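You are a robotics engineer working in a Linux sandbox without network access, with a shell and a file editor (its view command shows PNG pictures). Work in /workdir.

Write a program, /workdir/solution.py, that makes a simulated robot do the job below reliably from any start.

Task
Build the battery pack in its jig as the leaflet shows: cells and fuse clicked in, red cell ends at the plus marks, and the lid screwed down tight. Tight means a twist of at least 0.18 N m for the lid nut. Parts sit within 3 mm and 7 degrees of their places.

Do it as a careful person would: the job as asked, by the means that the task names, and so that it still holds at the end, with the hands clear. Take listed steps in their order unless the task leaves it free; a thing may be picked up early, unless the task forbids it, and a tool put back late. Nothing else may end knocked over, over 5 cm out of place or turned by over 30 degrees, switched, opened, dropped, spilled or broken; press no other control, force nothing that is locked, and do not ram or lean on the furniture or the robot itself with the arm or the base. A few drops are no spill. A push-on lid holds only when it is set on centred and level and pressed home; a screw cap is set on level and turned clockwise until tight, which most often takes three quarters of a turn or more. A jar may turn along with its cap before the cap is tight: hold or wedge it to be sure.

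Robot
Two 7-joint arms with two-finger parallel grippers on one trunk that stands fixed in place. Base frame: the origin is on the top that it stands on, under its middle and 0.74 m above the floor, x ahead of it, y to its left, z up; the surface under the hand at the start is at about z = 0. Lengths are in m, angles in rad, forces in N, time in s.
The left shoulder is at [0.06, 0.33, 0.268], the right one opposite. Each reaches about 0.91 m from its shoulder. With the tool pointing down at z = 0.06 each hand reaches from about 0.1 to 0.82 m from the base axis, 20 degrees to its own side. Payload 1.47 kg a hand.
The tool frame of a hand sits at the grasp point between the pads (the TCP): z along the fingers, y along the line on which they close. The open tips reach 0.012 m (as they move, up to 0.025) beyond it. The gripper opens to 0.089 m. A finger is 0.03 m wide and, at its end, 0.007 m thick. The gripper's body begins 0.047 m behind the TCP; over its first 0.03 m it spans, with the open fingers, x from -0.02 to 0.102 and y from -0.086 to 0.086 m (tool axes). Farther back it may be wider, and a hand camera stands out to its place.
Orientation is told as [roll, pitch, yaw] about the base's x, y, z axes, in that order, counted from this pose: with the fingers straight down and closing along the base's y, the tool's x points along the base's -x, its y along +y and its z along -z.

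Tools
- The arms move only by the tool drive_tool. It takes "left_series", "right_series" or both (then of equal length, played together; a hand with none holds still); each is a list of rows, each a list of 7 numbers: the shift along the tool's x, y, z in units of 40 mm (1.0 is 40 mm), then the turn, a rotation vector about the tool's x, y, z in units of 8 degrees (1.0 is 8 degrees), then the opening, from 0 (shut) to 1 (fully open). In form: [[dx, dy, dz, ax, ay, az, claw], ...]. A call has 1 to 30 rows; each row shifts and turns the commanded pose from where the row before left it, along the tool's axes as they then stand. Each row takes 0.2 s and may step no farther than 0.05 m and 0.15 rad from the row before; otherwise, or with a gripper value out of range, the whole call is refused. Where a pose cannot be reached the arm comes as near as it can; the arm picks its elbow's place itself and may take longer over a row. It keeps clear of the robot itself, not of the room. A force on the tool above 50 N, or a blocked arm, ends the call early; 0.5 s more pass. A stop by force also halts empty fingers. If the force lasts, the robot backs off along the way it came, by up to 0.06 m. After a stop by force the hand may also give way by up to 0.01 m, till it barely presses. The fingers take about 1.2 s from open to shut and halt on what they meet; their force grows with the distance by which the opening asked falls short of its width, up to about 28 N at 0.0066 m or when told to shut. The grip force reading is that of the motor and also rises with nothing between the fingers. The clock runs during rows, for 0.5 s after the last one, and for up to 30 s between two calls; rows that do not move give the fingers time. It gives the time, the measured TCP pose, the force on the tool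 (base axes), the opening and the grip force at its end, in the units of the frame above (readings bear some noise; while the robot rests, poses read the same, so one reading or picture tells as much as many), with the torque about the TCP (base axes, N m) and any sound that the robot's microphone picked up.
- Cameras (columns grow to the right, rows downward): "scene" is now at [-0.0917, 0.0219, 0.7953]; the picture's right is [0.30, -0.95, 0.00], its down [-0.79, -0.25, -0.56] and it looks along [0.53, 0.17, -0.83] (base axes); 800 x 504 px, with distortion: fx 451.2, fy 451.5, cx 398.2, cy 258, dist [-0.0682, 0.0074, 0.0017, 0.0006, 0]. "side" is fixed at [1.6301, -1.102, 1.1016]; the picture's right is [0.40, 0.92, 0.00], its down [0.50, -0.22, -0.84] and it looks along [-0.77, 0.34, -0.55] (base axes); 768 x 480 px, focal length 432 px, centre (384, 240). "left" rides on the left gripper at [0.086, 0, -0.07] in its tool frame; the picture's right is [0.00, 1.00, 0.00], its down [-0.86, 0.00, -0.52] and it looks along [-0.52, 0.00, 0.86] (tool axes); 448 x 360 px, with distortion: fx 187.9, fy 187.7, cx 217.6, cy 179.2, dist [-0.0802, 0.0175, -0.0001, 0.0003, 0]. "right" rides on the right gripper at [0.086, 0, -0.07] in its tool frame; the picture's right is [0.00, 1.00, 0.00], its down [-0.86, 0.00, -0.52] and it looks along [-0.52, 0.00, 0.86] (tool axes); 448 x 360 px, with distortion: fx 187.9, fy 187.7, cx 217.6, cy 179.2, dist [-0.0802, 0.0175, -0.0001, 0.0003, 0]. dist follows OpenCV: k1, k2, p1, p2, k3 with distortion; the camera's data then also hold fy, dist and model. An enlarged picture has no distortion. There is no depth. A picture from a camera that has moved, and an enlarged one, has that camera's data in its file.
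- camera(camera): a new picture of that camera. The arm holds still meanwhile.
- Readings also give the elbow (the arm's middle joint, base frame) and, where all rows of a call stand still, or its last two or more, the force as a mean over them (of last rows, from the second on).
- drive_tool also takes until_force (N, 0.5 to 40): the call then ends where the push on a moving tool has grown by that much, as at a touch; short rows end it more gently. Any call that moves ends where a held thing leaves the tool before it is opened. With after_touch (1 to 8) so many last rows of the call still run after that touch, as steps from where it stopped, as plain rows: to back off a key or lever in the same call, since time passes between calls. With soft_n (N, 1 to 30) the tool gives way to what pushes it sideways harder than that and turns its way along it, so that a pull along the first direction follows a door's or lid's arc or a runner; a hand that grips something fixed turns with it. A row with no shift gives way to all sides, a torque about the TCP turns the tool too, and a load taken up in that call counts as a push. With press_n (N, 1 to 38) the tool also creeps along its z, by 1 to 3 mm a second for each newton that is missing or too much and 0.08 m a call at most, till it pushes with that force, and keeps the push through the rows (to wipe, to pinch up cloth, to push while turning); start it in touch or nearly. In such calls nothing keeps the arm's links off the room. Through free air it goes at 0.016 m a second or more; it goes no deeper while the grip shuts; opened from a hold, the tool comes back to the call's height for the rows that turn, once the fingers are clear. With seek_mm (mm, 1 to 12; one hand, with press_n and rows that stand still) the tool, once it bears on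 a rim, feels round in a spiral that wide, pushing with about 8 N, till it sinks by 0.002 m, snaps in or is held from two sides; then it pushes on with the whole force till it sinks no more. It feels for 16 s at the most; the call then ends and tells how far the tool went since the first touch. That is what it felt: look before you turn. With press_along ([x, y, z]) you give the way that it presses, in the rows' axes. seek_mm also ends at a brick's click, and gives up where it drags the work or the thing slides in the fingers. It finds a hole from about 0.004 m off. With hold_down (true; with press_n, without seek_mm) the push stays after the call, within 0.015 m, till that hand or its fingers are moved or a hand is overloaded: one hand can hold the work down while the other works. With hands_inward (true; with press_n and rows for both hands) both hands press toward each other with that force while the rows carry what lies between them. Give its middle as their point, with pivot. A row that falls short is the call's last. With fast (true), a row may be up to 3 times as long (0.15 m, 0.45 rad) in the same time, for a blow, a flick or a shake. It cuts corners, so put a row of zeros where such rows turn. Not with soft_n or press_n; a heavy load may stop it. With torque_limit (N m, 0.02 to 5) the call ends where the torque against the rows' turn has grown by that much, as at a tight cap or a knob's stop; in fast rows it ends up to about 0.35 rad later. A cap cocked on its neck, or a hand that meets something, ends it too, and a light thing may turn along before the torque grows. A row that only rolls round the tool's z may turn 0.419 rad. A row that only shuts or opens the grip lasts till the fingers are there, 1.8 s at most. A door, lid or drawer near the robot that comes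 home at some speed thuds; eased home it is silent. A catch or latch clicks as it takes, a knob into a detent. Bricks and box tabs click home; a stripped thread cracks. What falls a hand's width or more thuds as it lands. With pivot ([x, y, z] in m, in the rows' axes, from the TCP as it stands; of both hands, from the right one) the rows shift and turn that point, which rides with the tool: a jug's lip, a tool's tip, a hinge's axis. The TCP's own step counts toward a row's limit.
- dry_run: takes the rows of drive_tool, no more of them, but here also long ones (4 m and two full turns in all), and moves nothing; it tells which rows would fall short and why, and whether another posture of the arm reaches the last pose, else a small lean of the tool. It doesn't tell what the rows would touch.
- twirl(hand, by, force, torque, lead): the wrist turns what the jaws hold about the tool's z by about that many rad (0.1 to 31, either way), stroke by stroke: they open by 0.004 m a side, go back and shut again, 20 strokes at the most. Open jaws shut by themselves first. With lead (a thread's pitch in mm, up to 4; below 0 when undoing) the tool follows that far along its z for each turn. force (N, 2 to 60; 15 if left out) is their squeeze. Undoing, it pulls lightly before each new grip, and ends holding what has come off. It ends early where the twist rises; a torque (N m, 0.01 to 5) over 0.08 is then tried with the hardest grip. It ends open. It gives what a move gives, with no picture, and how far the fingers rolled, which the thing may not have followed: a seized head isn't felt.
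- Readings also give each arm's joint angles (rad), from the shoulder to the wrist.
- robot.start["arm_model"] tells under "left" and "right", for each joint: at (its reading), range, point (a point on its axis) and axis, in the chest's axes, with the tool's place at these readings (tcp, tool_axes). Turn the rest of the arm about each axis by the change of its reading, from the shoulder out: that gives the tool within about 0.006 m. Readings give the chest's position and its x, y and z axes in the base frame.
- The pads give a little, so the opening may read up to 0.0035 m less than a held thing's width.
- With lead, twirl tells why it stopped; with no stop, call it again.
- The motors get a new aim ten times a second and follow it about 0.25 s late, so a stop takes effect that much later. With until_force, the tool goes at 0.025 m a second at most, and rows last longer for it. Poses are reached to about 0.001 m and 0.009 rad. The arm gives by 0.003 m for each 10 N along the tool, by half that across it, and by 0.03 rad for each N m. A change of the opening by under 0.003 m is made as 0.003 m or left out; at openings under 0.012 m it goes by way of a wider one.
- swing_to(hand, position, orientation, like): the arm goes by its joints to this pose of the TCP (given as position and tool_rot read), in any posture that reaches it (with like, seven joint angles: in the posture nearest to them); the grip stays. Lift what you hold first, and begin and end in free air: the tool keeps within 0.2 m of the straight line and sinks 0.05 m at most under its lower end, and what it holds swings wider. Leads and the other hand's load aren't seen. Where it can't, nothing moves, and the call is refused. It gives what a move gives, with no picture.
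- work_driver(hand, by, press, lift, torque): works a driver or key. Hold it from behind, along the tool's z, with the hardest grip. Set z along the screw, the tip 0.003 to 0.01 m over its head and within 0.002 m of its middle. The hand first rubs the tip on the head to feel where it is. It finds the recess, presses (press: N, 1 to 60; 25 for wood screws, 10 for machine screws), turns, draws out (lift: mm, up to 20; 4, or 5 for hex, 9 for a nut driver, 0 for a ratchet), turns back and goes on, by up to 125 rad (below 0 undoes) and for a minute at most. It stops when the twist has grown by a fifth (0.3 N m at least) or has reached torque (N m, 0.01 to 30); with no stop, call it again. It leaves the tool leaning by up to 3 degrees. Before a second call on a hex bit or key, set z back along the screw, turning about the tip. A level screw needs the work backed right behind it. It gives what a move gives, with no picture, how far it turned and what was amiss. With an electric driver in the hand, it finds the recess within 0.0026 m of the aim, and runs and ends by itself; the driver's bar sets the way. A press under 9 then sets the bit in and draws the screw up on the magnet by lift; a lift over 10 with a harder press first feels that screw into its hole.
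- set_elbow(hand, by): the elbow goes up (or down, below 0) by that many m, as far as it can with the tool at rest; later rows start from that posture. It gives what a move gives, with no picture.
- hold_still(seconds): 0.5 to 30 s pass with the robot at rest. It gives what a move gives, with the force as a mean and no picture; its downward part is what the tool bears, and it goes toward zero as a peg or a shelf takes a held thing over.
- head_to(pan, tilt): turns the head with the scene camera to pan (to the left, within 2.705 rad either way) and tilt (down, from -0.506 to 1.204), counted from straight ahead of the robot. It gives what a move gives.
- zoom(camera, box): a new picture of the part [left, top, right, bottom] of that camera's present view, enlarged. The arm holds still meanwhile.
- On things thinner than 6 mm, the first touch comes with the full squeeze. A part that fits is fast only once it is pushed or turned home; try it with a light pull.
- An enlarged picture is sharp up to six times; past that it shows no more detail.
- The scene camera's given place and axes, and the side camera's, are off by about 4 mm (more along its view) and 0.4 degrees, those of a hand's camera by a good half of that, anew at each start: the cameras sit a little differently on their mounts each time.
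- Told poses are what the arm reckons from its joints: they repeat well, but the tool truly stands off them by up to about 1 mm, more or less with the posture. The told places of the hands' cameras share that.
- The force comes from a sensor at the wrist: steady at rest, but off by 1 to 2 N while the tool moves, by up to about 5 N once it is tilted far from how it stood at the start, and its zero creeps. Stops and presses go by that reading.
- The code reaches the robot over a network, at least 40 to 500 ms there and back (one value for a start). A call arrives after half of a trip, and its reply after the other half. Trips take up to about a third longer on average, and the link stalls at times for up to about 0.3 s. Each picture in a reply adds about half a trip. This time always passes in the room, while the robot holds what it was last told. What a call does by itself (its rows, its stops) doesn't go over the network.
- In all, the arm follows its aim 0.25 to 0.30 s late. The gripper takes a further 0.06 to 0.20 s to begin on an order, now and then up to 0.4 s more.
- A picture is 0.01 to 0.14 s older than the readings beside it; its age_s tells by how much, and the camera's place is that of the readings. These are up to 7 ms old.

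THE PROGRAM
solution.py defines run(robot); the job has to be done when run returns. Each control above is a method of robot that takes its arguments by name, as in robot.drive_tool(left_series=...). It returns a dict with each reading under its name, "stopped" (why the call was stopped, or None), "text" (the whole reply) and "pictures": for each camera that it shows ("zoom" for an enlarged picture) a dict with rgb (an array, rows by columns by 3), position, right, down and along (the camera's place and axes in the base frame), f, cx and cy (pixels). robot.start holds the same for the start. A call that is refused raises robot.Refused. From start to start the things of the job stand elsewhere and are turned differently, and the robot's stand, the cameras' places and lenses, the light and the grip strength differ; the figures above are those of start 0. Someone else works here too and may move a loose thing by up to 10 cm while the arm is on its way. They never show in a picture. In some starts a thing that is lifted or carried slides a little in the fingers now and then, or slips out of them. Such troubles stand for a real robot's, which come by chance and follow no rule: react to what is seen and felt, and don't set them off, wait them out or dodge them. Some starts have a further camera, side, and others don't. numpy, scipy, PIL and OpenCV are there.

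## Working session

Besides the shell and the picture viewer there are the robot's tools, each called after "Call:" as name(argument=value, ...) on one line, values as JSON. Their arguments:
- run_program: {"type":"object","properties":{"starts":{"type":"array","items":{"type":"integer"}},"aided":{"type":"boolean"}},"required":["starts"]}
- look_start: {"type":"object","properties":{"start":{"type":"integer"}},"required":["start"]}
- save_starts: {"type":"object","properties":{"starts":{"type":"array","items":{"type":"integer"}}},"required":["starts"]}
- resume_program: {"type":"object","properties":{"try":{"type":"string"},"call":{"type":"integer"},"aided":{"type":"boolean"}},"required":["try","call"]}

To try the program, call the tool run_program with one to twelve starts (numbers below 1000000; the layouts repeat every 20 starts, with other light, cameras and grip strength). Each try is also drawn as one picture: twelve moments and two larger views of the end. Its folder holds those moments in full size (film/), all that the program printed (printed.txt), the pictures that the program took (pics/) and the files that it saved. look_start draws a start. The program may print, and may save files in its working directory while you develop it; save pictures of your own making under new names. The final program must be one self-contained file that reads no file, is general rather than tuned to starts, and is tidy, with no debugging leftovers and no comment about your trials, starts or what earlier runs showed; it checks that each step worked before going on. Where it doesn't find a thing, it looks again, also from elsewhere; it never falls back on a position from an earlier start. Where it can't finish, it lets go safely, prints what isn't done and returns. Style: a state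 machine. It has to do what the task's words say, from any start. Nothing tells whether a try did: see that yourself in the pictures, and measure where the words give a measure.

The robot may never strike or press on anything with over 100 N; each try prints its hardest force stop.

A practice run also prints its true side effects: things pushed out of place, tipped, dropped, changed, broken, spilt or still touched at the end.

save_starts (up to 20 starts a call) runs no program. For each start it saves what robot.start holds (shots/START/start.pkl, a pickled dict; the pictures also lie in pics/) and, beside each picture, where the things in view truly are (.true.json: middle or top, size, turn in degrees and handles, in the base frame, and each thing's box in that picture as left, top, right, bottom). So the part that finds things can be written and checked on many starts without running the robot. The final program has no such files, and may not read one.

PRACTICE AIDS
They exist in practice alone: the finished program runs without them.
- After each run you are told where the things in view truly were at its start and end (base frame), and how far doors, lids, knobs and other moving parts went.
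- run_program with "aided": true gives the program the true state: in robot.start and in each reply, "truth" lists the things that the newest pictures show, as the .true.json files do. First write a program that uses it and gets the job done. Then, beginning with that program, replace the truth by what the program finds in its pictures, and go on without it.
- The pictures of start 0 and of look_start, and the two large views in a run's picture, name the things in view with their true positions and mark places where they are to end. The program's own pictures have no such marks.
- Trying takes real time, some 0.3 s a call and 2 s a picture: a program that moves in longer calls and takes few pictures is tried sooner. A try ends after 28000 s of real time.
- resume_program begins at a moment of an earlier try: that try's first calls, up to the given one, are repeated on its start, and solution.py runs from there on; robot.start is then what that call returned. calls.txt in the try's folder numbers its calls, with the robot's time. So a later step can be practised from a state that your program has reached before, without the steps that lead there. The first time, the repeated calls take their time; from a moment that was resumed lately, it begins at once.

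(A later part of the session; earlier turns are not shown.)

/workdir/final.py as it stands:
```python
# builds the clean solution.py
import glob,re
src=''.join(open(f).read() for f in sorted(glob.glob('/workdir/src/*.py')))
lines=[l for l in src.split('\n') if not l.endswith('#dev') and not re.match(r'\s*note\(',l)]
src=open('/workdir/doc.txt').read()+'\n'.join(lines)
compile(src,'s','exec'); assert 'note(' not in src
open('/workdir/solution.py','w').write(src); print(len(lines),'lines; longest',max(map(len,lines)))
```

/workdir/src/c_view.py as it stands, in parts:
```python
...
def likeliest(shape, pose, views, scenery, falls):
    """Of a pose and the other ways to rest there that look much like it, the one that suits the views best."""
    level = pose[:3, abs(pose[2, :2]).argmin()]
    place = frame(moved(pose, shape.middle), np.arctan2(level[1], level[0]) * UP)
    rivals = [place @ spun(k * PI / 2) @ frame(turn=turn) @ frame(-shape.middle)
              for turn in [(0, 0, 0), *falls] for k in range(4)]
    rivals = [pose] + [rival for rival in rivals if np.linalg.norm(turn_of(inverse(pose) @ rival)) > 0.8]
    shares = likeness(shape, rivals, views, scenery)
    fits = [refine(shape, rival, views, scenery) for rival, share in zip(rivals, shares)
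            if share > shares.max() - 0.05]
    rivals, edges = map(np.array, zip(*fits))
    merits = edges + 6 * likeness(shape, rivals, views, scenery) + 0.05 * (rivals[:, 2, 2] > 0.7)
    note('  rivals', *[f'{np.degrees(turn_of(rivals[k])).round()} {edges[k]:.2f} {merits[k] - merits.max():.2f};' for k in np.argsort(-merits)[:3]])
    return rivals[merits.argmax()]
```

```bash
cd /workdir && sed -i 's/    """Of a pose and the other ways to rest there that look much like it, the one that suits the views best."""/    """Of a pose and the like-looking other ways to rest there, the one that suits the views best."""/' src/c_view.py && python3 final.py && cp solution.py tmp/final_b.py && wc -l solution.py && python3 -m pyflakes solution.py; python3 -c "import solution" && cat solution.py | sed -n 1,480p
```

```text
1431 lines; longest 110
1438 solution.py
"""Builds the battery pack with the left arm and its hand camera.

Models of the kit are matched to the camera's pictures to find the case and the parts. For each
step of the leaflet, the state machine (Job) looks at the part, takes it, measures it against the
case, puts it in by feel and checks that it sits. After a setback it surveys the jig afresh.

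Lengths are in mm, angles in rad and forces in N; poses are 4 x 4 matrices in the base frame.
"""
import copy
import itertools
from dataclasses import dataclass
from functools import cache, cached_property

import cv2
import numpy as np
from scipy.ndimage import gaussian_filter1d
from scipy.spatial.transform import Rotation

PI = np.pi
UP = np.array([0.0, 0.0, 1.0])


# ------------------------------------------------------------------ poses

def frame(at=(0, 0, 0), turn=(0, 0, 0)):
    """A pose from a place and a rotation vector or matrix."""
    pose = np.eye(4)
    pose[:3, :3] = turn if np.ndim(turn) == 2 else Rotation.from_rotvec(turn).as_matrix()
    pose[:3, 3] = at
    return pose


def inverse(pose):
    return np.linalg.inv(pose)


def moved(pose, points):
    return np.asarray(points) @ pose[:3, :3].T + pose[:3, 3]


def turn_of(pose):
    return Rotation.from_matrix(pose[:3, :3]).as_rotvec()


def twist_of(pose):
    return np.r_[pose[:3, 3], turn_of(pose)]


def nudged(pose, twist):
    """The pose shifted along and turned about its own axes."""
    return pose @ frame(twist[:3], twist[3:])


def shifted(pose, by):
    """The pose shifted along the base's axes."""
    return frame(by) @ pose


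def raised(pose, by):
    return shifted(pose, by * UP)


def spun(angle):
    return frame(turn=angle * UP)


def distance(one, other):
    return np.linalg.norm(one[:3, 3] - other[:3, 3])


def heading(pose):
    return np.arctan2(pose[1, 0], pose[0, 0])


def lowest(poses, points):
    """The height of the lowest of the points, for a pose or for each of many."""
    return (poses[..., 2, :3] @ points.T).min(-1) + poses[..., 2, 3]


def wrapped(angle):
    return (angle + PI) % (2 * PI) - PI


def unit(vectors):
    return vectors / (np.linalg.norm(vectors, axis=-1, keepdims=True) + 1e-12)


def dot(a, b):
    return (a * b).sum(-1)


# ------------------------------------------------------------------ shapes

WOOD, GREY, BLACK, BLUE, RED, GREEN, YELLOW, ORANGE, HAND = range(9)
PAINT = np.array([(200, 160, 105), (165, 165, 160), (40, 40, 40), (45, 110, 190), (190, 35, 30),
                  (25, 90, 50), (210, 170, 30), (230, 95, 30), (35, 35, 35)], float)


class Solid:
    """A convex prism of one colour: an anticlockwise outline drawn out from low to high."""

    def __init__(self, colour, outline, low, high, place=np.eye(4), smooth=False):
        flat = np.c_[outline, np.zeros(len(outline))]
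        bottom, top = moved(place, flat + low * UP), moved(place, flat + high * UP)
        axis = place[:3, 2]
        sides = unit(np.cross(np.roll(top, -1, 0) - top, axis))
        self.colour, self.drawing = colour, (outline, low, high, place, smooth)
        self.corners = np.r_[bottom, top]
        self.middle = self.corners.mean(0)
        self.radius = np.linalg.norm(self.corners - self.middle, axis=1).max()
        self.normals = np.r_[sides, [axis, -axis]]
        self.offsets = dot(self.normals, np.r_[top, [top[0], bottom[0]]])
        self.edges = []
        for k, side in enumerate(sides):
            after = (k + 1) % len(sides)
            self.edges += [(top[k], top[after], side, axis, False),
                           (bottom[k], bottom[after], side, -axis, False),
                           (bottom[k], top[k], side, sides[k - 1], smooth)]

    def placed(self, pose):
        outline, low, high, place, smooth = self.drawing
        return Solid(self.colour, outline, low, high, pose @ place, smooth)

    def depth(self, points):
        """How far inside the points lie; below 0 for those outside."""
        return (self.offsets - points @ self.normals.T).min(1)


def box(colour, x, y, z):
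    """A box; each extent is a pair of bounds, or a size about zero."""
    x, y, z = (sorted(e) if np.ndim(e) else (-e / 2, e / 2) for e in (x, y, z))
    return Solid(colour, [(x[0], y[0]), (x[1], y[0]), (x[1], y[1]), (x[0], y[1])], *z)


def rod(colour, radius, low, high, at=(0, 0, 0), along='z', sides=24):
    angles = np.linspace(0, 2 * PI, sides, endpoint=False)
    reach = 2 * radius / (1 + np.cos(PI / sides))
    place = frame(at, (0, PI / 2 if along == 'x' else 0, 0))
    return Solid(colour, reach * np.c_[np.cos(angles), np.sin(angles)], low, high, place, True)


class Shape:
    """Solids that belong together, the main one first, with points spaced along their edges."""

    def __init__(self, solids, spacing=1.5):
        self.solids = solids
        self.corners = np.concatenate([solid.corners for solid in solids])
        self.middle = solids[0].middle
        self.core = (solids[0].corners + self.middle) / 2
        rows = []
        for solid in solids:
            for start, end, one, other, smooth in solid.edges:
                count = int(np.ceil(np.linalg.norm(end - start) / spacing))
                rows += [np.r_[start + (end - start) * (k + 0.5) / count, unit(end - start),
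                               one, other, smooth] for k in range(count)]
        rows = np.array(rows)
        self.points, self.tangents, self.one_face, self.other_face = np.hsplit(rows[:, :12], 4)
        self.smooth = rows[:, 12] > 0


def cast(scene, eye, rays):
    """How far along the rays the first of the (shape, pose) pairs is met, and its colour."""
    depth, colour = np.full(len(rays), np.inf), np.full(len(rays), WOOD)
    for shape, pose in scene:
        origin, ways = moved(inverse(pose), eye), rays @ pose[:3, :3]
        aims = unit(ways)
        for solid in shape.solids:
            span = solid.middle - origin
            near = np.flatnonzero(span @ span - (aims @ span) ** 2 < solid.radius ** 2)
            if not len(near):
                continue
            rate = ways[near] @ solid.normals.T + 1e-12
            steps = (solid.offsets - solid.normals @ origin) / rate
            enter = np.where(rate < 0, steps, -np.inf).max(1)
            leave = np.where(rate > 0, steps, np.inf).min(1)
            hit = (enter > 0) & (enter < leave) & (enter < depth[near])
            depth[near[hit]], colour[near[hit]] = enter[hit], solid.colour
    return depth, colour


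def intrudes(scene, points, slack=0.0):
    """Whether any of the points lies deeper than slack in any of the (shape, pose) pairs."""
    for shape, pose in scene:
        inside = moved(inverse(pose), points)
        inside = inside[((inside > shape.corners.min(0)) & (inside < shape.corners.max(0))).all(1)]
        if len(inside) and any(solid.depth(inside).max() > slack for solid in shape.solids):
            return True
    return False


# ------------------------------------------------------------------ the kit

BAYS = [138 - 33 * k for k in range(8)]
STUDS = [(-176, 34), (176, -34), (176, 34), (-176, -34)]


def case_shape():
    """The empty case, with its origin under its middle and the plus marks toward -y."""
    solids = [box(GREY, 372, 92, (0, 4)), box(GREY, (183, 186), 92, (0, 26.5)),
              box(BLACK, (-166.8, -146.8), (17.1, 24.9), (4, 13))]
    for side in (-1, 1):
        solids += [box(GREY, 372, (side * 43, side * 45.6), (0, 26.5)),
                   box(GREY, (-186, -183), (side * 11, side * 45), (0, 26.5)),
                   rod(YELLOW, 2, 8, 15, (-128 + side * 9, side * 24, 0), sides=12)]
    for x in BAYS:
        solids += [box(BLACK, (x - 9.5, x + 9.5), 66, (4, 5.25)),
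                   box(GREY, (x - 4.25, x + 4.25), (16.2, 20.4), (5, 6.65)),
                   box(RED, (x - 4.65, x + 4.65), (-24, -21.85), (5, 6.65)),
                   box(RED, (x - 1.07, x + 1.07), (-27.6, -18.3), (5, 6.65)),
                   box(RED, (x - 7.75, x + 7.75), (-42.1, -35.8), (4, 22.5))]
        for side in (-1, 1):
            solids += [box(GREY, (x - 5.6, x + 5.6), (side * 33.3, side * 35.9), (4, 20.5)),
                       box(BLACK, (x - 12.35, x - 9.5), (side * 19.85, side * 30.2), (4, 15.1)),
                       box(BLACK, (x + 9.5, x + 12.35), (side * 19.85, side * 30.2), (4, 15.1))]
    for x, y in STUDS:
        solids += [rod(GREY, 7, 4, 26.5, (x, y, 0), sides=12), rod(GREY, 3, 26, 36.4, (x, y, 0), sides=8)]
    return Shape(solids, 3)


def nests_shape():
    """The jig with the rails, pegs and chocks that the parts are laid out on, in the case's frame."""
    solids = [box(WOOD, (-340, 337), (-106, 231), (-12, -2.5)),
              box(BLACK, (-320.5, -299.5), (-49, -41), (0, 9.5))]
    for side in (-1, 1):
        solids += [box(BLACK, (-264, -226), (-45 + side * 12, -45 + side * 18), (0, 6)),
                   box(GREY, (-274.5, -245.5), (35 + side * 10.5, 35 + side * 13.5), (0, 5)),
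                   box(GREY, (-260 + side * 11.5, -260 + side * 14.5), (21.5, 48.5), (0, 5)),
                   box(BLACK, (10 + side * 106, 10 + side * 114), (110, 190), (0, 7.5))]
        solids += [box(GREY, (side * 172, side * 193), (y * 47, y * 53), (0, 7)) for y in (-1, 1)]
        solids += [rod(BLACK, 2.5, 0, 6, (-266 + side * 31, y, 0), sides=8) for y in (115, 180)]
        solids += [box(BLACK, (x - 4, x + 4), (y + side * 8, y + side * 10.5), (0, 4))
                   for x in (246, 294) for y in range(-75, 200, 37)]
    return Shape(solids, 100)


CASE, NESTS = case_shape(), nests_shape()
TABLE = box(WOOD, (0, 1000), (-500, 600), (-5, 20))            # where the case may stand
AROUND_CASE = box(WOOD, (-390, 430), (-135, 330), (-11, 34))   # where parts may lie


@dataclass(eq=False)
class Pinch:
    """A way to hold a part."""
    axis: int                # the part's axis along which the fingers close
    centre: tuple            # the point between them
    width: float
    depth: float             # how far the fingertips should reach past that point


@dataclass(eq=False)
class Part:
    """A kind of part."""
    name: str
    shape: Shape
    colour: int              # the colour that it is spotted by
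    pinches: list            # the usual one first
    lead_in: float           # from this height over its seat it may touch the case
    passed: float            # under this height it has passed every rim
    twins: int = 1           # how many turns about its z leave it the same
    clicks: bool = False
    falls: tuple = ()        # the turns by which it may have toppled

    @property
    def size(self):
        """How far it reaches from its upright axis."""
        return np.linalg.norm(self.shape.corners[:, :2], axis=1).max()

    @property
    def underside(self):
        """Points among which its lowest is; the lid's clear plate is not in its shape."""
        return np.r_[self.shape.corners, LID_PLATE.corners] if self is LID else self.shape.corners


CELL = Part('cell',
            Shape([rod(BLUE, 8.9, -31.6, 22.3, along='x'), rod(RED, 8.9, 22.3, 31.4, along='x'),
                   rod(GREY, 7.2, -31.7, 0, along='x'), rod(GREY, 3.6, 0, 32.1, along='x', sides=12)]),
            BLUE, [*(Pinch(1, (x, 0, 0), 18, 6.8) for x in (0, -18, 18)), Pinch(0, (0, 0, 0), 65, 6.8)],
            lead_in=15.5, passed=10, clicks=True, falls=[(0, 0.65, 0), (0, -0.65, 0)])
BOARD = Part('protection board',
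             Shape([box(GREY, 20, 22.1, (1, 14.9)), box(GREEN, 29.8, 60, (0, 1.8)),
                    box(YELLOW, (-12.5, 0.5), (20.7, 27.6), (1, 8.6)),
                    *(rod(GREY, 3, 1, 1.82, (side * 9, side * 24, 0), sides=12) for side in (-1, 1))]),
             GREEN, [Pinch(1, (0, 0, 12), 22, 3.5), Pinch(0, (0, 0, 1), 30, 2.5)], lead_in=7.5, passed=2.5)
FUSE = Part('fuse', Shape([box(RED, 18.2, 4.3, (8.1, 20)), box(GREY, 14, 1.3, (0, 8.2))], 0.8),
            RED, [Pinch(1, (4.5, 0, 16.5), 5, 2.4), Pinch(0, (0, 0, 15), 18.2, 4.5)],
            lead_in=7.5, passed=4.5, twins=2, clicks=True, falls=[(PI / 2, 0, 0), (0, PI / 2, 0), (0, PI, 0)])
MODULE = Part('output module',
              Shape([box(BLACK, 20, 18, (0, 19.9)), rod(GREY, 5.95, -16.4, 0, (0, 0, 12.2), 'x', 16)]),
              BLACK, [Pinch(1, (8, 0, 18), 18, 3), Pinch(1, (0, 0, 10), 18, 4),
                      Pinch(0, (-3.2, 0, 11), 26.4, 4)],
              lead_in=6.5, passed=2.5, falls=[(PI / 2, 0, 0), (-PI / 2, 0, 0), (0, PI / 2, 0), (0, PI, 0)])
LID = Part('lid',
           Shape([box(BLACK, 107.6, 13.4, (21.5, 28)),
                  *(box(BLACK, (side * 44.5, side * 54), 13.2, (3, 22)) for side in (-1, 1))]),
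           BLACK, [Pinch(1, (0, 0, 25), 14, 7)], lead_in=10.5, passed=3, twins=2)
LID_PLATE = box(GREY, 372, 92, (0, 3))
LID_SKIRT = Shape([box(GREY, 376, 97, (-8, 1))], 100)      # where fingers beside the plate must not go
NUT = Part('nut',
           Shape([rod(ORANGE, 13.1, 5.2, 15), rod(BLACK, 3.15, -0.02, 15.02, sides=12),
                  rod(ORANGE, 7.5, 1, 5.3, sides=12), rod(YELLOW, 7.5, 0, 1, sides=12)]),
           ORANGE, [Pinch(1, (0, 0, 10), 25, 4.5)],
           lead_in=7.5, passed=5.2, twins=12, falls=[(0, PI / 2, 0), (0, PI, 0)])

# The leaflet's order: each part with its seat in the case.
STEPS = ([(CELL, frame((x, 0, 14.7), -PI / 2 * UP)) for x in BAYS]
         + [(BOARD, frame((-128, 0, 8.1))), (FUSE, frame((-156.8, 21, 5.5))),
            (MODULE, frame((-171, 0, 4.2))), (LID, frame((0, 0, 26.5)))]
         + [(NUT, frame((x, y, 29.5))) for x, y in STUDS])


# ------------------------------------------------------------------ the hand

FULL_GAP = 88.9
TIPS = frame((0, 0, 25))
OPEN_FINGERS = Shape([solid for side in (-1, 1) for solid in (
    box(BLACK, (-14.4, 13.1), (side * 44.45, side * 45.4), (-20, 10.3)),
    box(BLACK, (-16.8, 15.5), (side * 45.4, side * 51.7), (-20, 9.65)),
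    box(BLACK, (-8.6, 7.9), (side * 51.7, side * 58.3), (-20, 0)))])


def hand_at(point, yaw, tilt=0.0):
    """The tool's pose with its fingertips at a point; a tilt above 0 lowers the camera."""
    return frame(point, yaw * UP) @ frame(turn=(0, PI - tilt, 0)) @ inverse(TIPS)


def finger_length(gap):
    """The fingertips' z in the tool's frame: the fingers draw back as they open."""
    return np.interp(gap, (26, 50, 70, 89), (25, 23, 19, 12.6))


def hand_shape(gap):
    """What the hand may hide from its camera."""
    tip, inner = finger_length(gap), gap / 2
    solids = [box(HAND, (-20, 45), 120, (-65, -47))]
    for side in (-1, 1):
        solids += [box(HAND, 34, (side * (inner - 0.6), side * (inner + 8)), (tip - 60, tip + 0.6)),
                   box(HAND, 20, (side * inner, side * (inner + 15)), (tip - 60, tip - 6)),
                   box(HAND, 34, (side * (inner + 3), side * (inner + 35)), (tip - 70, tip - 33))]
    return Shape(solids, 200)


def hand_points(gap):
    """Points on the fingers and the gripper's body that must stay clear of things."""
    tip, inner = finger_length(gap), gap / 2
    layers = [(np.linspace(-16, 16, 14), inner + np.linspace(0, 7.2, 5), tip - np.array([0, 5, 10, 20, 30])),
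              (np.linspace(-8, 8, 7), inner + np.array([10.5, 13.8]), tip - np.array([10.5, 15, 20, 30])),
              ((-16, 0, 16), inner + np.array([20, 30]), [tip - 37]),
              ((-20, 20, 60, 102), np.linspace(0, 86, 9), (-47, -77))]
    half = np.array([point for layer in layers for point in itertools.product(*layer)], float)
    return np.r_[half, half * (1, -1, 1)]


# ------------------------------------------------------------------ seeing

TINT = np.array([(0.3, 0.3, 0.3), (0.71, 0.0, -0.71), (0.41, -0.82, 0.41)]).T
SHADES = [*enumerate(PAINT[:HAND]), (WOOD, (110, 80, 45)), (RED, (170, 80, 72)), (RED, (95, 28, 24)),
          (BLUE, (100, 140, 195)), (BLUE, (18, 42, 80)), (GREEN, (45, 80, 55)), (ORANGE, (130, 55, 22)),
          (ORANGE, (215, 112, 62)), (WOOD, (170, 140, 100)), (YELLOW, (205, 165, 60)), (BLUE, (80, 100, 140))]


def tint(rgb):
    """Colours as brightness and two hues, so that a shadow changes little but the first."""
    return np.log(rgb + 8.0) @ TINT


def white_balance(rgb):
    """Gains that make the gripper's housing, at a picture's foot, grey and the rest middling bright."""
    housing = rgb[-20:, 60:-60].reshape(-1, 3)
    peaks = housing.max(1)
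    white = np.median(housing[peaks <= max(249, np.percentile(peaks, 5))], axis=0)
    return white[1] / white * 150 / np.median(rgb[30:200, 100:-100, 1])


class View:
    """A hand camera's picture without distortion, and where it was taken."""

    def __init__(self, picture, tool, gap, mount, balance):
        self.rgb, self.brightest = (picture['rgb'] * balance).astype(np.float32), 255 * balance
        self.focal = picture['f']
        self.centre = np.array([picture['cx'], picture['cy']])
        self.size = np.array(self.rgb.shape[1::-1])
        self.tool, self.pose = tool, tool @ mount
        self.hand = [(hand_shape(gap), tool)]

    @cached_property
    def labels(self):
        """The nearest of the kit's colours, for each pixel."""
        colours, shades = map(np.array, zip(*SHADES))
        seen = tint(cv2.GaussianBlur(self.rgb, (0, 0), 0.6))
        off = seen[:, :, None] - tint(np.minimum(shades, self.brightest))
        return colours[(np.square(off) @ (0.25, 1, 2)).argmin(2)]

    @property
    def eye(self):
        return self.pose[:3, 3]

    def project(self, points):
        """Pixels and depths of points in the base frame."""
        seen = moved(inverse(self.pose), points)
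        depth = np.maximum(seen[..., 2], 1.0)
        return self.centre + self.focal * seen[..., :2] / depth[..., None], depth

    def rays(self, pixels):
        return np.c_[(pixels - self.centre) / self.focal, np.ones(len(pixels))] @ self.pose[:3, :3].T

    def on_level(self, pixels, height):
        rays = self.rays(pixels)
        return self.eye + rays * ((height - self.eye[2]) / np.minimum(rays[:, 2:], -1e-3))

    def shows(self, pixels, margin=3):
        return ((pixels > margin) & (pixels < self.size - 1 - margin)).all(-1)

    def covered(self, scene, colour):
        """The pixels that a scene's solids of this colour account for."""
        mask = np.zeros(self.size[::-1], np.uint8)
        for shape, pose in scene:
            for solid in shape.solids:
                pixels, depth = self.project(moved(pose, solid.corners))
                if solid.colour == colour and depth.min() > 1:
                    cv2.fillConvexPoly(mask, cv2.convexHull(pixels.round().astype(np.int32)), 1)
        return cv2.dilate(mask, np.ones((5, 5), np.uint8)) > 0

    def colours(self, pixels):
        x, y = pixels.astype(np.float32).transpose(2, 0, 1)
        return cv2.remap(self.rgb, x, y, cv2.INTER_LINEAR, borderMode=cv2.BORDER_REPLICATE)


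class Outline:
    """The points on a shape's edges where a view should show one colour meeting another."""

    def __init__(self, shape, pose, view, scenery):
        self.view = view
        sight = moved(inverse(pose), view.eye) - shape.points
        one, other = dot(shape.one_face, sight) > 0, dot(shape.other_face, sight) > 0
        keep = np.where(shape.smooth, one ^ other, one | other)
        keep &= view.shows(view.project(moved(pose, shape.points))[0])
        self.points, self.tangents = shape.points[keep], shape.tangents[keep]
        pixels, depth, normals = self.drawn(pose)
        beside = 0.3 * view.focal / depth[:, None] * normals
        met, colours = cast([(shape, pose)] + view.hand + scenery, view.eye,
                            view.rays(np.r_[pixels, pixels + beside, pixels - beside]))
        _, ahead, behind = colours.reshape(3, -1)
        keep = (met[:len(depth)] > depth - 0.3) & (ahead != behind) & (ahead != HAND) & (behind != HAND)
        self.points, self.tangents = self.points[keep], self.tangents[keep]
        self.contrast = unit(tint(PAINT[ahead[keep]]) - tint(PAINT[behind[keep]]))

    def drawn(self, pose):
        pixels, depth = self.view.project(moved(pose, self.points))
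        along = unit(self.view.project(moved(pose, self.points + 0.1 * self.tangents))[0] - pixels)
        return pixels, depth, np.c_[-along[:, 1], along[:, 0]]

    def search(self, pose, reach):
        """Look across each edge, up to reach mm, for the expected change of colour."""
        pixels, depth, self.normals = self.drawn(pose)
        scale = self.view.focal / depth
        spacing = 0.5
        half = int((reach * np.median(scale) + 4) / spacing)
        steps = np.arange(-half, half + 1) * spacing
        lines = pixels[:, None] + steps[:, None] * self.normals[:, None]
        along = self.normals[:, None, ::-1] * (1.5, -1.5)
        rgb = sum(self.view.colours(lines + k * along) for k in (-1, 0, 1)) / 3
        slope = np.linalg.norm(gaussian_filter1d(rgb, 2, axis=1, order=1), axis=2) / spacing
        change = gaussian_filter1d(tint(rgb), 3, axis=1, order=1)
        strength = slope * np.maximum(dot(unit(change), self.contrast[:, None]), 0) ** 2
        nearness = 1 / (1 + (steps / (reach * scale[:, None] + 1)) ** 2)
        peak = (slope >= np.roll(slope, 1, 1)) & (slope > np.roll(slope, -1, 1)) & (abs(steps) < steps[-4])
        best = np.clip((peak * strength * nearness).argmax(1), 1, len(steps) - 2)
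        rows = np.arange(len(best))
        before, top, after = (slope[rows, best + k] for k in (-1, 0, 1))
        fine = np.clip(0.5 * (before - after) / (before - 2 * top + after - 1e-6), -1, 1)
        self.found = pixels + (steps[best] + fine * spacing)[:, None] * self.normals
        self.trust = np.clip((strength[rows, best] - 2) / 6, 0, 1) * peak[rows, best]

    def misses(self, pose):
        """How many mm the edges lie off the found ones, and how a twist of the pose changes that."""
        points = moved(pose, self.points)
        pixels, depth = self.view.project(points)
        slant = dot(self.normals, pixels - self.view.centre) / self.view.focal
        push = np.c_[self.normals, -slant] @ self.view.pose[:3, :3].T @ pose[:3, :3]
        miss = dot(self.normals, pixels - self.found) * depth / self.view.focal
python3.13: No module named pyflakes
```

```bash
cd /workdir && sed -n 480,900p solution.py
```

```text
        miss = dot(self.normals, pixels - self.found) * depth / self.view.focal
        return miss, np.c_[push, np.cross(self.points, push)]


def fit(shape, pose, views, scenery, doubt, reaches=(3, 1.5, 0.7, 0.4)):
    """Bring a shape's edges onto those in the views.

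    doubt holds how far the given pose may be off, along and about its own axes.
    Returns the pose and the share of the edges that were found where they belong.
    """
    start, hold = pose, np.diag(1 / np.square(doubt))
    for reach in reaches:
        outlines = [Outline(shape, pose, view, scenery) for view in views]
        outlines = [outline for outline in outlines if len(outline.points) > 5]
        if not outlines:
            return pose, 0.0
        for outline in outlines:
            outline.search(pose, reach)
        trust = np.concatenate([outline.trust for outline in outlines])
        for width in reach * np.array([0.8, 0.5, 0.35, 0.3]):
            miss, slopes = map(np.concatenate, zip(*(outline.misses(pose) for outline in outlines)))
            weight = trust / (1 + (miss / width) ** 2) ** 2 * min(1, 40 / len(miss)) / (0.2 * reach) ** 2
            pose = nudged(pose, -np.linalg.solve(
                slopes.T @ (weight[:, None] * slopes) + hold,
                slopes.T @ (weight * miss) + hold @ twist_of(inverse(start) @ pose)))
    return pose, np.mean((abs(miss) < max(0.35, reaches[-1] / 2)) & (trust > 0.1))


def top_view(shape, rest, colour):
    """Points on a resting shape as seen from above, with their colours and weights.

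    Points of no colour (-1) lie round it; the shape's own colour should not show there.
    The first point lies amid the widest patch of the own colour.
    """
    corners = moved(rest, shape.corners)
    low, high = corners.min(0), corners.max(0)
    spacing = np.sqrt(np.prod((high - low)[:2] + 10) / 4000)
    x, y = np.meshgrid(*(np.arange(low[k] - 5, high[k] + 5, spacing) for k in (0, 1)))
    eye = (low + high) / 2 + 5000 * UP
    rays = np.c_[x.ravel(), y.ravel(), np.full(x.size, (low[2] + high[2]) / 2)] - eye
    depth, colours = cast([(shape, rest)], eye, rays)
    missed = np.isinf(depth)
    points = eye + rays * np.where(missed, 1, depth)[:, None]

    def inside(mask):
        return spacing * cv2.distanceTransform(mask.reshape(x.shape).astype(np.uint8), cv2.DIST_L2, 3).ravel()

    colours[abs(inside(missed) - 4.5) < 1.5] = -1
    chosen = [(inside(colours == colour) - 0.02 * np.linalg.norm(rays[:, :2], axis=1)).argmax()]
    weights = [0]
    for shown in set(colours) - {WOOD}:
        patch = inside(colours == shown)
        members = np.random.default_rng(0).permutation(np.flatnonzero(patch > 0.35 * patch.max()))
        members = list(members[:40 if shown in (colour, -1) else 15])
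        weight = min({colour: 1, -1: 0.5, GREY: 0.2}.get(shown, 0.4),
                     2 * (patch > 0).sum() / (colours == colour).sum())
        chosen += members
        weights += [weight / len(members)] * len(members)
    return points[chosen], colours[chosen], np.array(weights)


class Guesses:
    """The poses in a region at which a resting shape would explain the colours in some views."""

    def __init__(self, shape, colour, rest, views, scenery, region):
        self.views, self.colour = views, colour
        points, self.colours, self.weights = top_view(shape, rest, colour)
        self.points, self.rest = points - points[0], shifted(rest, -points[0])
        self.explain(scenery)
        places = self.seeds(region, -moved(self.rest, shape.corners)[:, 2].min())
        count = max(24, int(np.linalg.norm(self.points, axis=1).max()))
        self.places = np.repeat(places, count, axis=0)
        self.yaws = np.tile(np.arange(count) * 2 * PI / count, len(places))
        self.rank()

    def explain(self, scenery):
        """Rate each pixel for each colour: 1 if it has it, -1 if not, 0 if that tells nothing."""
        self.evidence = []
        for view in self.views:
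            maps = np.zeros((HAND + 1, *view.labels.shape), np.int8)
            for colour in set(self.colours) - {-1}:
                maps[colour] = np.where(view.labels == colour, ~view.covered(scenery, colour), -1)
            maps[-1] = -np.maximum(maps[self.colour], 0)
            self.evidence.append((maps, ~view.covered(view.hand, HAND)))

    def votes(self, points, colours):
        """The summed evidence for points of these colours, and how many views show each."""
        total = shown = 0
        for view, (maps, free) in zip(self.views, self.evidence):
            pixels = view.project(points)[0]
            x, y = np.moveaxis(np.clip(pixels.round(), 0, view.size - 1).astype(int), -1, 0)
            seen = view.shows(pixels, 0) & free[y, x]
            total, shown = total + maps[colours, y, x] * seen, shown + seen
        return total, shown

    def seeds(self, region, height):
        """Places this high over the region's levels that have the shape's colour in two views or more."""
        places = []
        for view, (maps, free) in zip(self.views, self.evidence):
            pixels = np.argwhere((maps[self.colour] > 0) & free)[:, ::-1]
            pixels = pixels[::max(1, len(pixels) // 4000)]
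            for level in np.arange(region.corners[:, 2].min() + 1, region.corners[:, 2].max(), 4):
                places.append(view.on_level(pixels, level + height))
        places = np.concatenate(places)
        places = places[region.depth(places - height * UP) > 0]
        places = places[np.unique((places / 3).round(), axis=0, return_index=True)[1]]
        total, shown = self.votes(places, self.colour)
        places = places[(total >= 2) & (total >= shown - 2)]
        return places[::len(places) // 3000 + 1]

    def rank(self):
        """Score the guesses, best first, and forget the poor ones."""
        self.scores = np.zeros(len(self.yaws))
        for yaw in np.unique(self.yaws):
            some = self.yaws == yaw
            total, shown = self.votes(self.places[some, None] + moved(spun(yaw), self.points), self.colours)
            weights = self.weights * (self.colours >= 0)
            self.scores[some] = total @ self.weights / np.maximum(shown @ weights, 1.5 * weights.sum())
        self.keep(np.argsort(-self.scores)[:(self.scores > 0.15).sum()])

    def keep(self, some):
        self.places, self.yaws, self.scores = self.places[some], self.yaws[some], self.scores[some]

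    def best(self):
        return frame(self.places[0], self.yaws[0] * UP) @ self.rest

    def drop_best(self, apart, turned):
        """Forget the best guess and those much like it."""
        self.keep((np.linalg.norm((self.places - self.places[0])[:, :2], axis=1) > apart)
                  | (abs(wrapped(self.yaws - self.yaws[0])) > turned))


def refine(shape, guess, views, scenery):
    """Fit a guessed shape as resting level or, if that is clearly better, as leaning on something."""
    grain = np.mean([(view.eye[2] - guess[2, 3]) / view.focal for view in views])
    reaches = (5, 3, 1.5, max(0.5, grain))
    level = fit(shape, guess, views, scenery, np.r_[5, 5, 5, abs(guess[2, :3]) * 0.2 + 0.001], reaches)
    if level[1] > 0.5:
        return level
    leaning = fit(shape, guess, views, scenery, (5, 5, 5, 0.2, 0.2, 0.2), (8, 5) + reaches)
    return leaning if leaning[1] > level[1] + 0.2 else level


def spot(shape, colour, views, scenery, region, count=1, falls=()):
    """Find up to count things of a shape that rest in a region and that the scenery does not account for."""
    guesses = [Guesses(shape, colour, frame(turn=turn), views, scenery, region)
               for turn in [(0, 0, 0), *falls]]
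    found, tried = [], []
    while len(found) < count:
        others = scenery + [(shape, pose) for pose in found]
        for some in guesses:
            for _ in range(5):
                best = max((merit for merit, _ in tried), default=0)
                if not len(some.scores) or some.scores[0] + 0.75 < best:
                    break
                pose, share = refine(shape, some.best(), views, others)
                merit = some.scores[0] + share - 0.08 * (some is not guesses[0])
                some.drop_best(*((6, 0.6) if share > 0.15 else (15, PI)))
                if share > 0.2 and merit > 0.8 and not intrudes(others, moved(pose, shape.core)):
                    tried.append((merit, pose))
                    if merit > 1.25:
                        break
        if not tried:
            break
        found.append(max(tried, key=lambda trial: trial[0])[1])
        newest = [(shape, found[-1])]
        tried = [(merit, pose) for merit, pose in tried if not intrudes(newest, moved(pose, shape.core))]
        for some in guesses:
            some.explain(others + newest)
            some.rank()
    return found


def likeness(shape, rivals, views, scenery):
    """For each of some rival poses, the share of the pixels round them whose colour it explains."""
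    corners = np.concatenate([moved(rival, shape.corners) for rival in rivals])
    shares = []
    for view in views:
        pixels = view.project(corners)[0]
        if view.shows(pixels.mean(0)):
            low, high = np.clip((pixels.min(0), pixels.max(0)), 0, view.size - 1)
            x, y = np.reshape(np.meshgrid(*np.linspace(low, high, 50).T), (2, -1)).round().astype(int)
            drawn = [cast([(shape, rival)] + view.hand + scenery, view.eye, view.rays(np.c_[x, y]))[1]
                     for rival in rivals]
            shares.append(np.mean(drawn == view.labels[y, x], axis=1))
    return np.sum(shares, axis=0) / len(shares) if shares else np.zeros(len(rivals))


def likeliest(shape, pose, views, scenery, falls):
    """Of a pose and the like-looking other ways to rest there, the one that suits the views best."""
    level = pose[:3, abs(pose[2, :2]).argmin()]
    place = frame(moved(pose, shape.middle), np.arctan2(level[1], level[0]) * UP)
    rivals = [place @ spun(k * PI / 2) @ frame(turn=turn) @ frame(-shape.middle)
              for turn in [(0, 0, 0), *falls] for k in range(4)]
    rivals = [pose] + [rival for rival in rivals if np.linalg.norm(turn_of(inverse(pose) @ rival)) > 0.8]
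    shares = likeness(shape, rivals, views, scenery)
    fits = [refine(shape, rival, views, scenery) for rival, share in zip(rivals, shares)
            if share > shares.max() - 0.05]
    rivals, edges = map(np.array, zip(*fits))
    merits = edges + 6 * likeness(shape, rivals, views, scenery) + 0.05 * (rivals[:, 2, 2] > 0.7)
    return rivals[merits.argmax()]


# ------------------------------------------------------------------ the arm

SHOULDER = np.array([60.0, 330.0])
FINGERS_DOWN = np.diag([-1.0, 1.0, -1.0])


class Setback(Exception):
    """Something did not go as planned; the robot has to take a fresh look."""


def bearing(tool):
    """The direction from the shoulder to a pose, or to each of many."""
    return np.arctan2(tool[..., 1, 3] - SHOULDER[1], tool[..., 0, 3] - SHOULDER[0])


def wrist_roll(tool):
    """About what the last joint reads at a pose; 0 is the middle of its range."""
    return wrapped(np.arctan2(tool[..., 1, 1], tool[..., 0, 1]) + PI / 2 - bearing(tool))


def tilt_of(tool):
    """How far the fingers point from straight down."""
    return np.arccos(np.clip(-tool[..., 2, 2], -1, 1))


def lean_off(tool):
    """How much farther outward the fingers point than suits the arm at that distance."""
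    way = tool[..., :2, 3] - SHOULDER
    suited = np.interp(np.linalg.norm(way, axis=-1), (120, 180, 220, 640, 735, 850),
                       (-0.33, -0.2, 0, 0, 0.22, 0.65))
    return dot(tool[..., :2, 2], unit(way)) - suited


def path_between(start, goal, step):
    """Poses on the straight way to a goal, turning the way that the wrist can."""
    yaw = wrist_roll(goal) - wrist_roll(start) + bearing(goal) - bearing(start)
    lean = turn_of(inverse(spun(yaw) @ start) @ goal)
    count = int(np.ceil(max(distance(start, goal) / step, (abs(yaw) + np.linalg.norm(lean)) / 0.12, 0.5)))
    return [frame(start[:3, 3] + (goal - start)[:3, 3] * share,
                  (spun(yaw * share) @ start @ frame(turn=lean * share))[:3, :3])
            for share in np.arange(1, count + 1) / count]


class Arm:
    """The left arm with its gripper and camera."""

    def __init__(self, robot):
        self.robot = robot
        self.opening = FULL_GAP  # the gap that the fingers are told to keep
        self.held = None         # the pinch, while they hold a part
        self.snapped = False     # whether a click was heard since this was last cleared
        self.mount = self.lens = self.balance = None
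        self.read(robot.start)
        self.idle = self.force   # what the wrist felt before the last touch

    def read(self, reply):
        turn = Rotation.from_euler('xyz', reply['left_tool_rot']).as_matrix() @ FINGERS_DOWN
        self.pose = frame(1000 * np.array(reply['left_position']), turn)
        self.gap = 1000 * reply['left_width']
        self.force = np.array(reply['left_force'])
        self.stopped = reply['stopped'] or ''
        self.snapped |= 'snap' in reply['text']

    @property
    def push(self):
        """How hard the hand presses down."""
        return (self.force - self.idle)[2]

    def rows(self, poses):
        steps = (twist_of(inverse(a) @ b) for a, b in zip([self.pose] + poses, poses))
        return [[*map(float, step / np.repeat((40, np.radians(8)), 3)), float(self.opening / FULL_GAP)]
                for step in steps]

    def drive(self, poses, **options):
        rows = self.rows(poses)
        for first in range(0, len(rows), 30):
            self.read(self.robot.drive_tool(left_series=rows[first:first + 30], **options))
            if self.held and (self.gap < self.held.width - 3 or 'left the tool' in self.stopped):
                self.held = None
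                raise Setback('the part slipped out of the fingers')
            if self.stopped:
                return

    def follow(self, path, leeway=15):
        """Move through free air and come to rest."""
        self.drive(path + path[-1:] * (len(path) > 2))
        if self.stopped or distance(self.pose, path[-1]) > leeway:
            raise Setback(f'the hand did not get where it should: {self.stopped or "out of reach"}')

    def go(self, goal, step=35, leeway=15):
        self.follow(path_between(self.pose, goal, step), leeway)

    def feel(self, goal, step, force):
        """Move until the hand gets there or meets something; tell whether it met something."""
        self.idle = self.force
        self.drive(path_between(self.pose, goal, step), until_force=force)
        return bool(self.stopped)

    def seek(self, force):
        """Feel round for the way down from a rim; tell whether there was one."""
        self.drive([self.pose] * 2, press_n=force, seek_mm=4, press_along=(-self.pose[2, :3]).tolist())
        return self.snapped or 'sank' in self.stopped

    def ease(self):
        """Back off until the hand barely presses."""
        for _ in range(3):
            if self.push > 2.5:
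                self.go(raised(self.pose, 0.35 * (self.push - 1)))

    def miss(self, goal):
        """How far the fingertips are from where they are at a goal, in the base's axes."""
        return ((self.pose - goal) @ TIPS)[:3, 3]

    def settle(self, goal, lever=0):
        """Work off the servos' errors, for points up to lever mm from the fingers."""
        for _ in range(8):
            error, miss = twist_of(inverse(self.pose @ TIPS) @ goal @ TIPS), self.miss(goal)
            if np.linalg.norm(miss[:2]) < 0.25 and abs(miss[2]) < 1 and abs(error[5]) * lever < 0.3:
                return
            self.go(nudged(self.pose @ TIPS, 0.65 * error) @ inverse(TIPS))

    def lower(self, goal, pause, step, force):
        """Come down on a goal, taking exact aim pause mm over it; tell how much too high it ended."""
        if not self.feel(raised(goal, pause), 5, force + 1):
            self.settle(raised(goal, pause), 10)
            self.feel(goal, step, force)
        height = self.miss(goal)[2]
        self.ease()
        return height

    def comes_free(self):
        """Lift the held part a little; if it drags something along, put it back."""
        self.ease()
        start = self.pose
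        self.go(raised(start, 4), 2)
        if self.push > -2.8:
            return True
        self.go(start, 2)
        return False

    def bear_down(self, goal, passed, gently):
        """Press straight down, bit by bit, until it clicks; above the height passed, only that gently."""
        for _ in range(35):
            miss = self.miss(goal)
            if self.snapped or miss[2] < -3 or self.push > (gently if miss[2] > passed else 36):
                break
            self.go(shifted(self.pose, -1.5 * UP - 0.4 * miss * (1, 1, 0) * (self.push < 2)), 1)

    def grip(self, opening):
        self.opening = min(opening, FULL_GAP)
        self.drive([self.pose])

    def let_go(self):
        """Open the fingers just enough and draw them off upward."""
        self.held = None
        self.grip(self.gap + 3.5)
        self.go(raised(self.pose, 28), 5)

    def reaches(self, *poses):
        reply = self.robot.dry_run(left_series=self.rows(list(poses)))
        return 'fall short' not in reply['text']

    def swing(self, goal, hand='left'):
        """Go to a pose high over the table, with the elbow up and the wrist unwound."""
        side = 1 if hand == 'left' else -1
        like = [-bearing(goal) if side > 0 else 0, 0.2, 0, 1.2, 0, 1.0, side * wrist_roll(goal)]
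        rot = Rotation.from_matrix(goal[:3, :3] @ FINGERS_DOWN).as_euler('xyz')
        self.read(self.robot.swing_to(hand=hand, position=(goal[:3, 3] / 1000).tolist(),
                                      orientation=rot.tolist(), like=[float(q) for q in like]))

    def meet_camera(self):
        """Learn where the camera is said to sit, what it sees and how it shows colours."""
        self.lens = self.robot.camera(camera='left')['pictures']['left']
        axes = np.array([self.lens[axis] for axis in ('right', 'down', 'along')]).T
        told = frame(1000 * np.array(self.lens['position']), Rotation.from_matrix(axes).as_matrix())
        self.mount = inverse(self.pose) @ told
        self.balance = white_balance(self.lens['rgb'])

    def look(self, points):
        """An enlarged view that takes in these points, as far as the camera does."""
        seen = moved(inverse(self.pose @ self.mount), points)
        lens = self.lens
        pixels = (lens['cx'], lens['cy']) + lens['f'] * seen[:, :2] / np.maximum(seen[:, 2:], 1)
        whole = np.array(lens['rgb'].shape[1::-1])
        low, high = np.clip((pixels.min(0), pixels.max(0)), 0, whole)
        half = whole / 2 * max(((high - low) / whole).max(), 0.2)
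        middle = np.clip((low + high) / 2, half, whole - half)
        window = np.r_[middle - half, middle + half].round().astype(int)
        reply = self.robot.zoom(camera='left', box=window.tolist())
        self.snapped |= 'snap' in reply['text']
        return View(reply['pictures']['zoom'], self.pose, self.gap, self.mount, self.balance)

    def calibrate(self, views):
        """Find where the camera truly sits from how the wide open fingers show in these views."""
        from_tool = [copy.copy(view) for view in views]
        for view in from_tool:
            view.pose, view.hand = self.mount, []
        fingers, share = fit(OPEN_FINGERS, np.eye(4), from_tool, [], (4, 4, 4, 1e-4, 1e-4, 1e-4),
                             (6, 4, 2, 1, 0.5))
        if share < 0.4:
            raise Setback('the fingers were not clear to see')
        self.mount = inverse(fingers) @ self.mount
        for view in views:
            view.pose = view.tool @ self.mount


# ------------------------------------------------------------------ grips

TILTS = (0, 0.17, -0.17, 0.33, -0.33, 0.42, -0.5, -0.65, -0.9, -1.15)
DIP = frame((3.5, 0, 14.6), (0, -0.15, 0))     # from its seat: a cell with its minus end in the bay


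def grips_on(part, pose):
    """The ways to take a part as it lies: the tool's poses, their pinches and how poor a hold each gives."""
    found = []
    for twin, (rank, pinch) in itertools.product(range(part.twins), enumerate(part.pinches)):
        turned = pose @ spun(2 * PI * twin / part.twins)
        across = turned[:3, pinch.axis]
```

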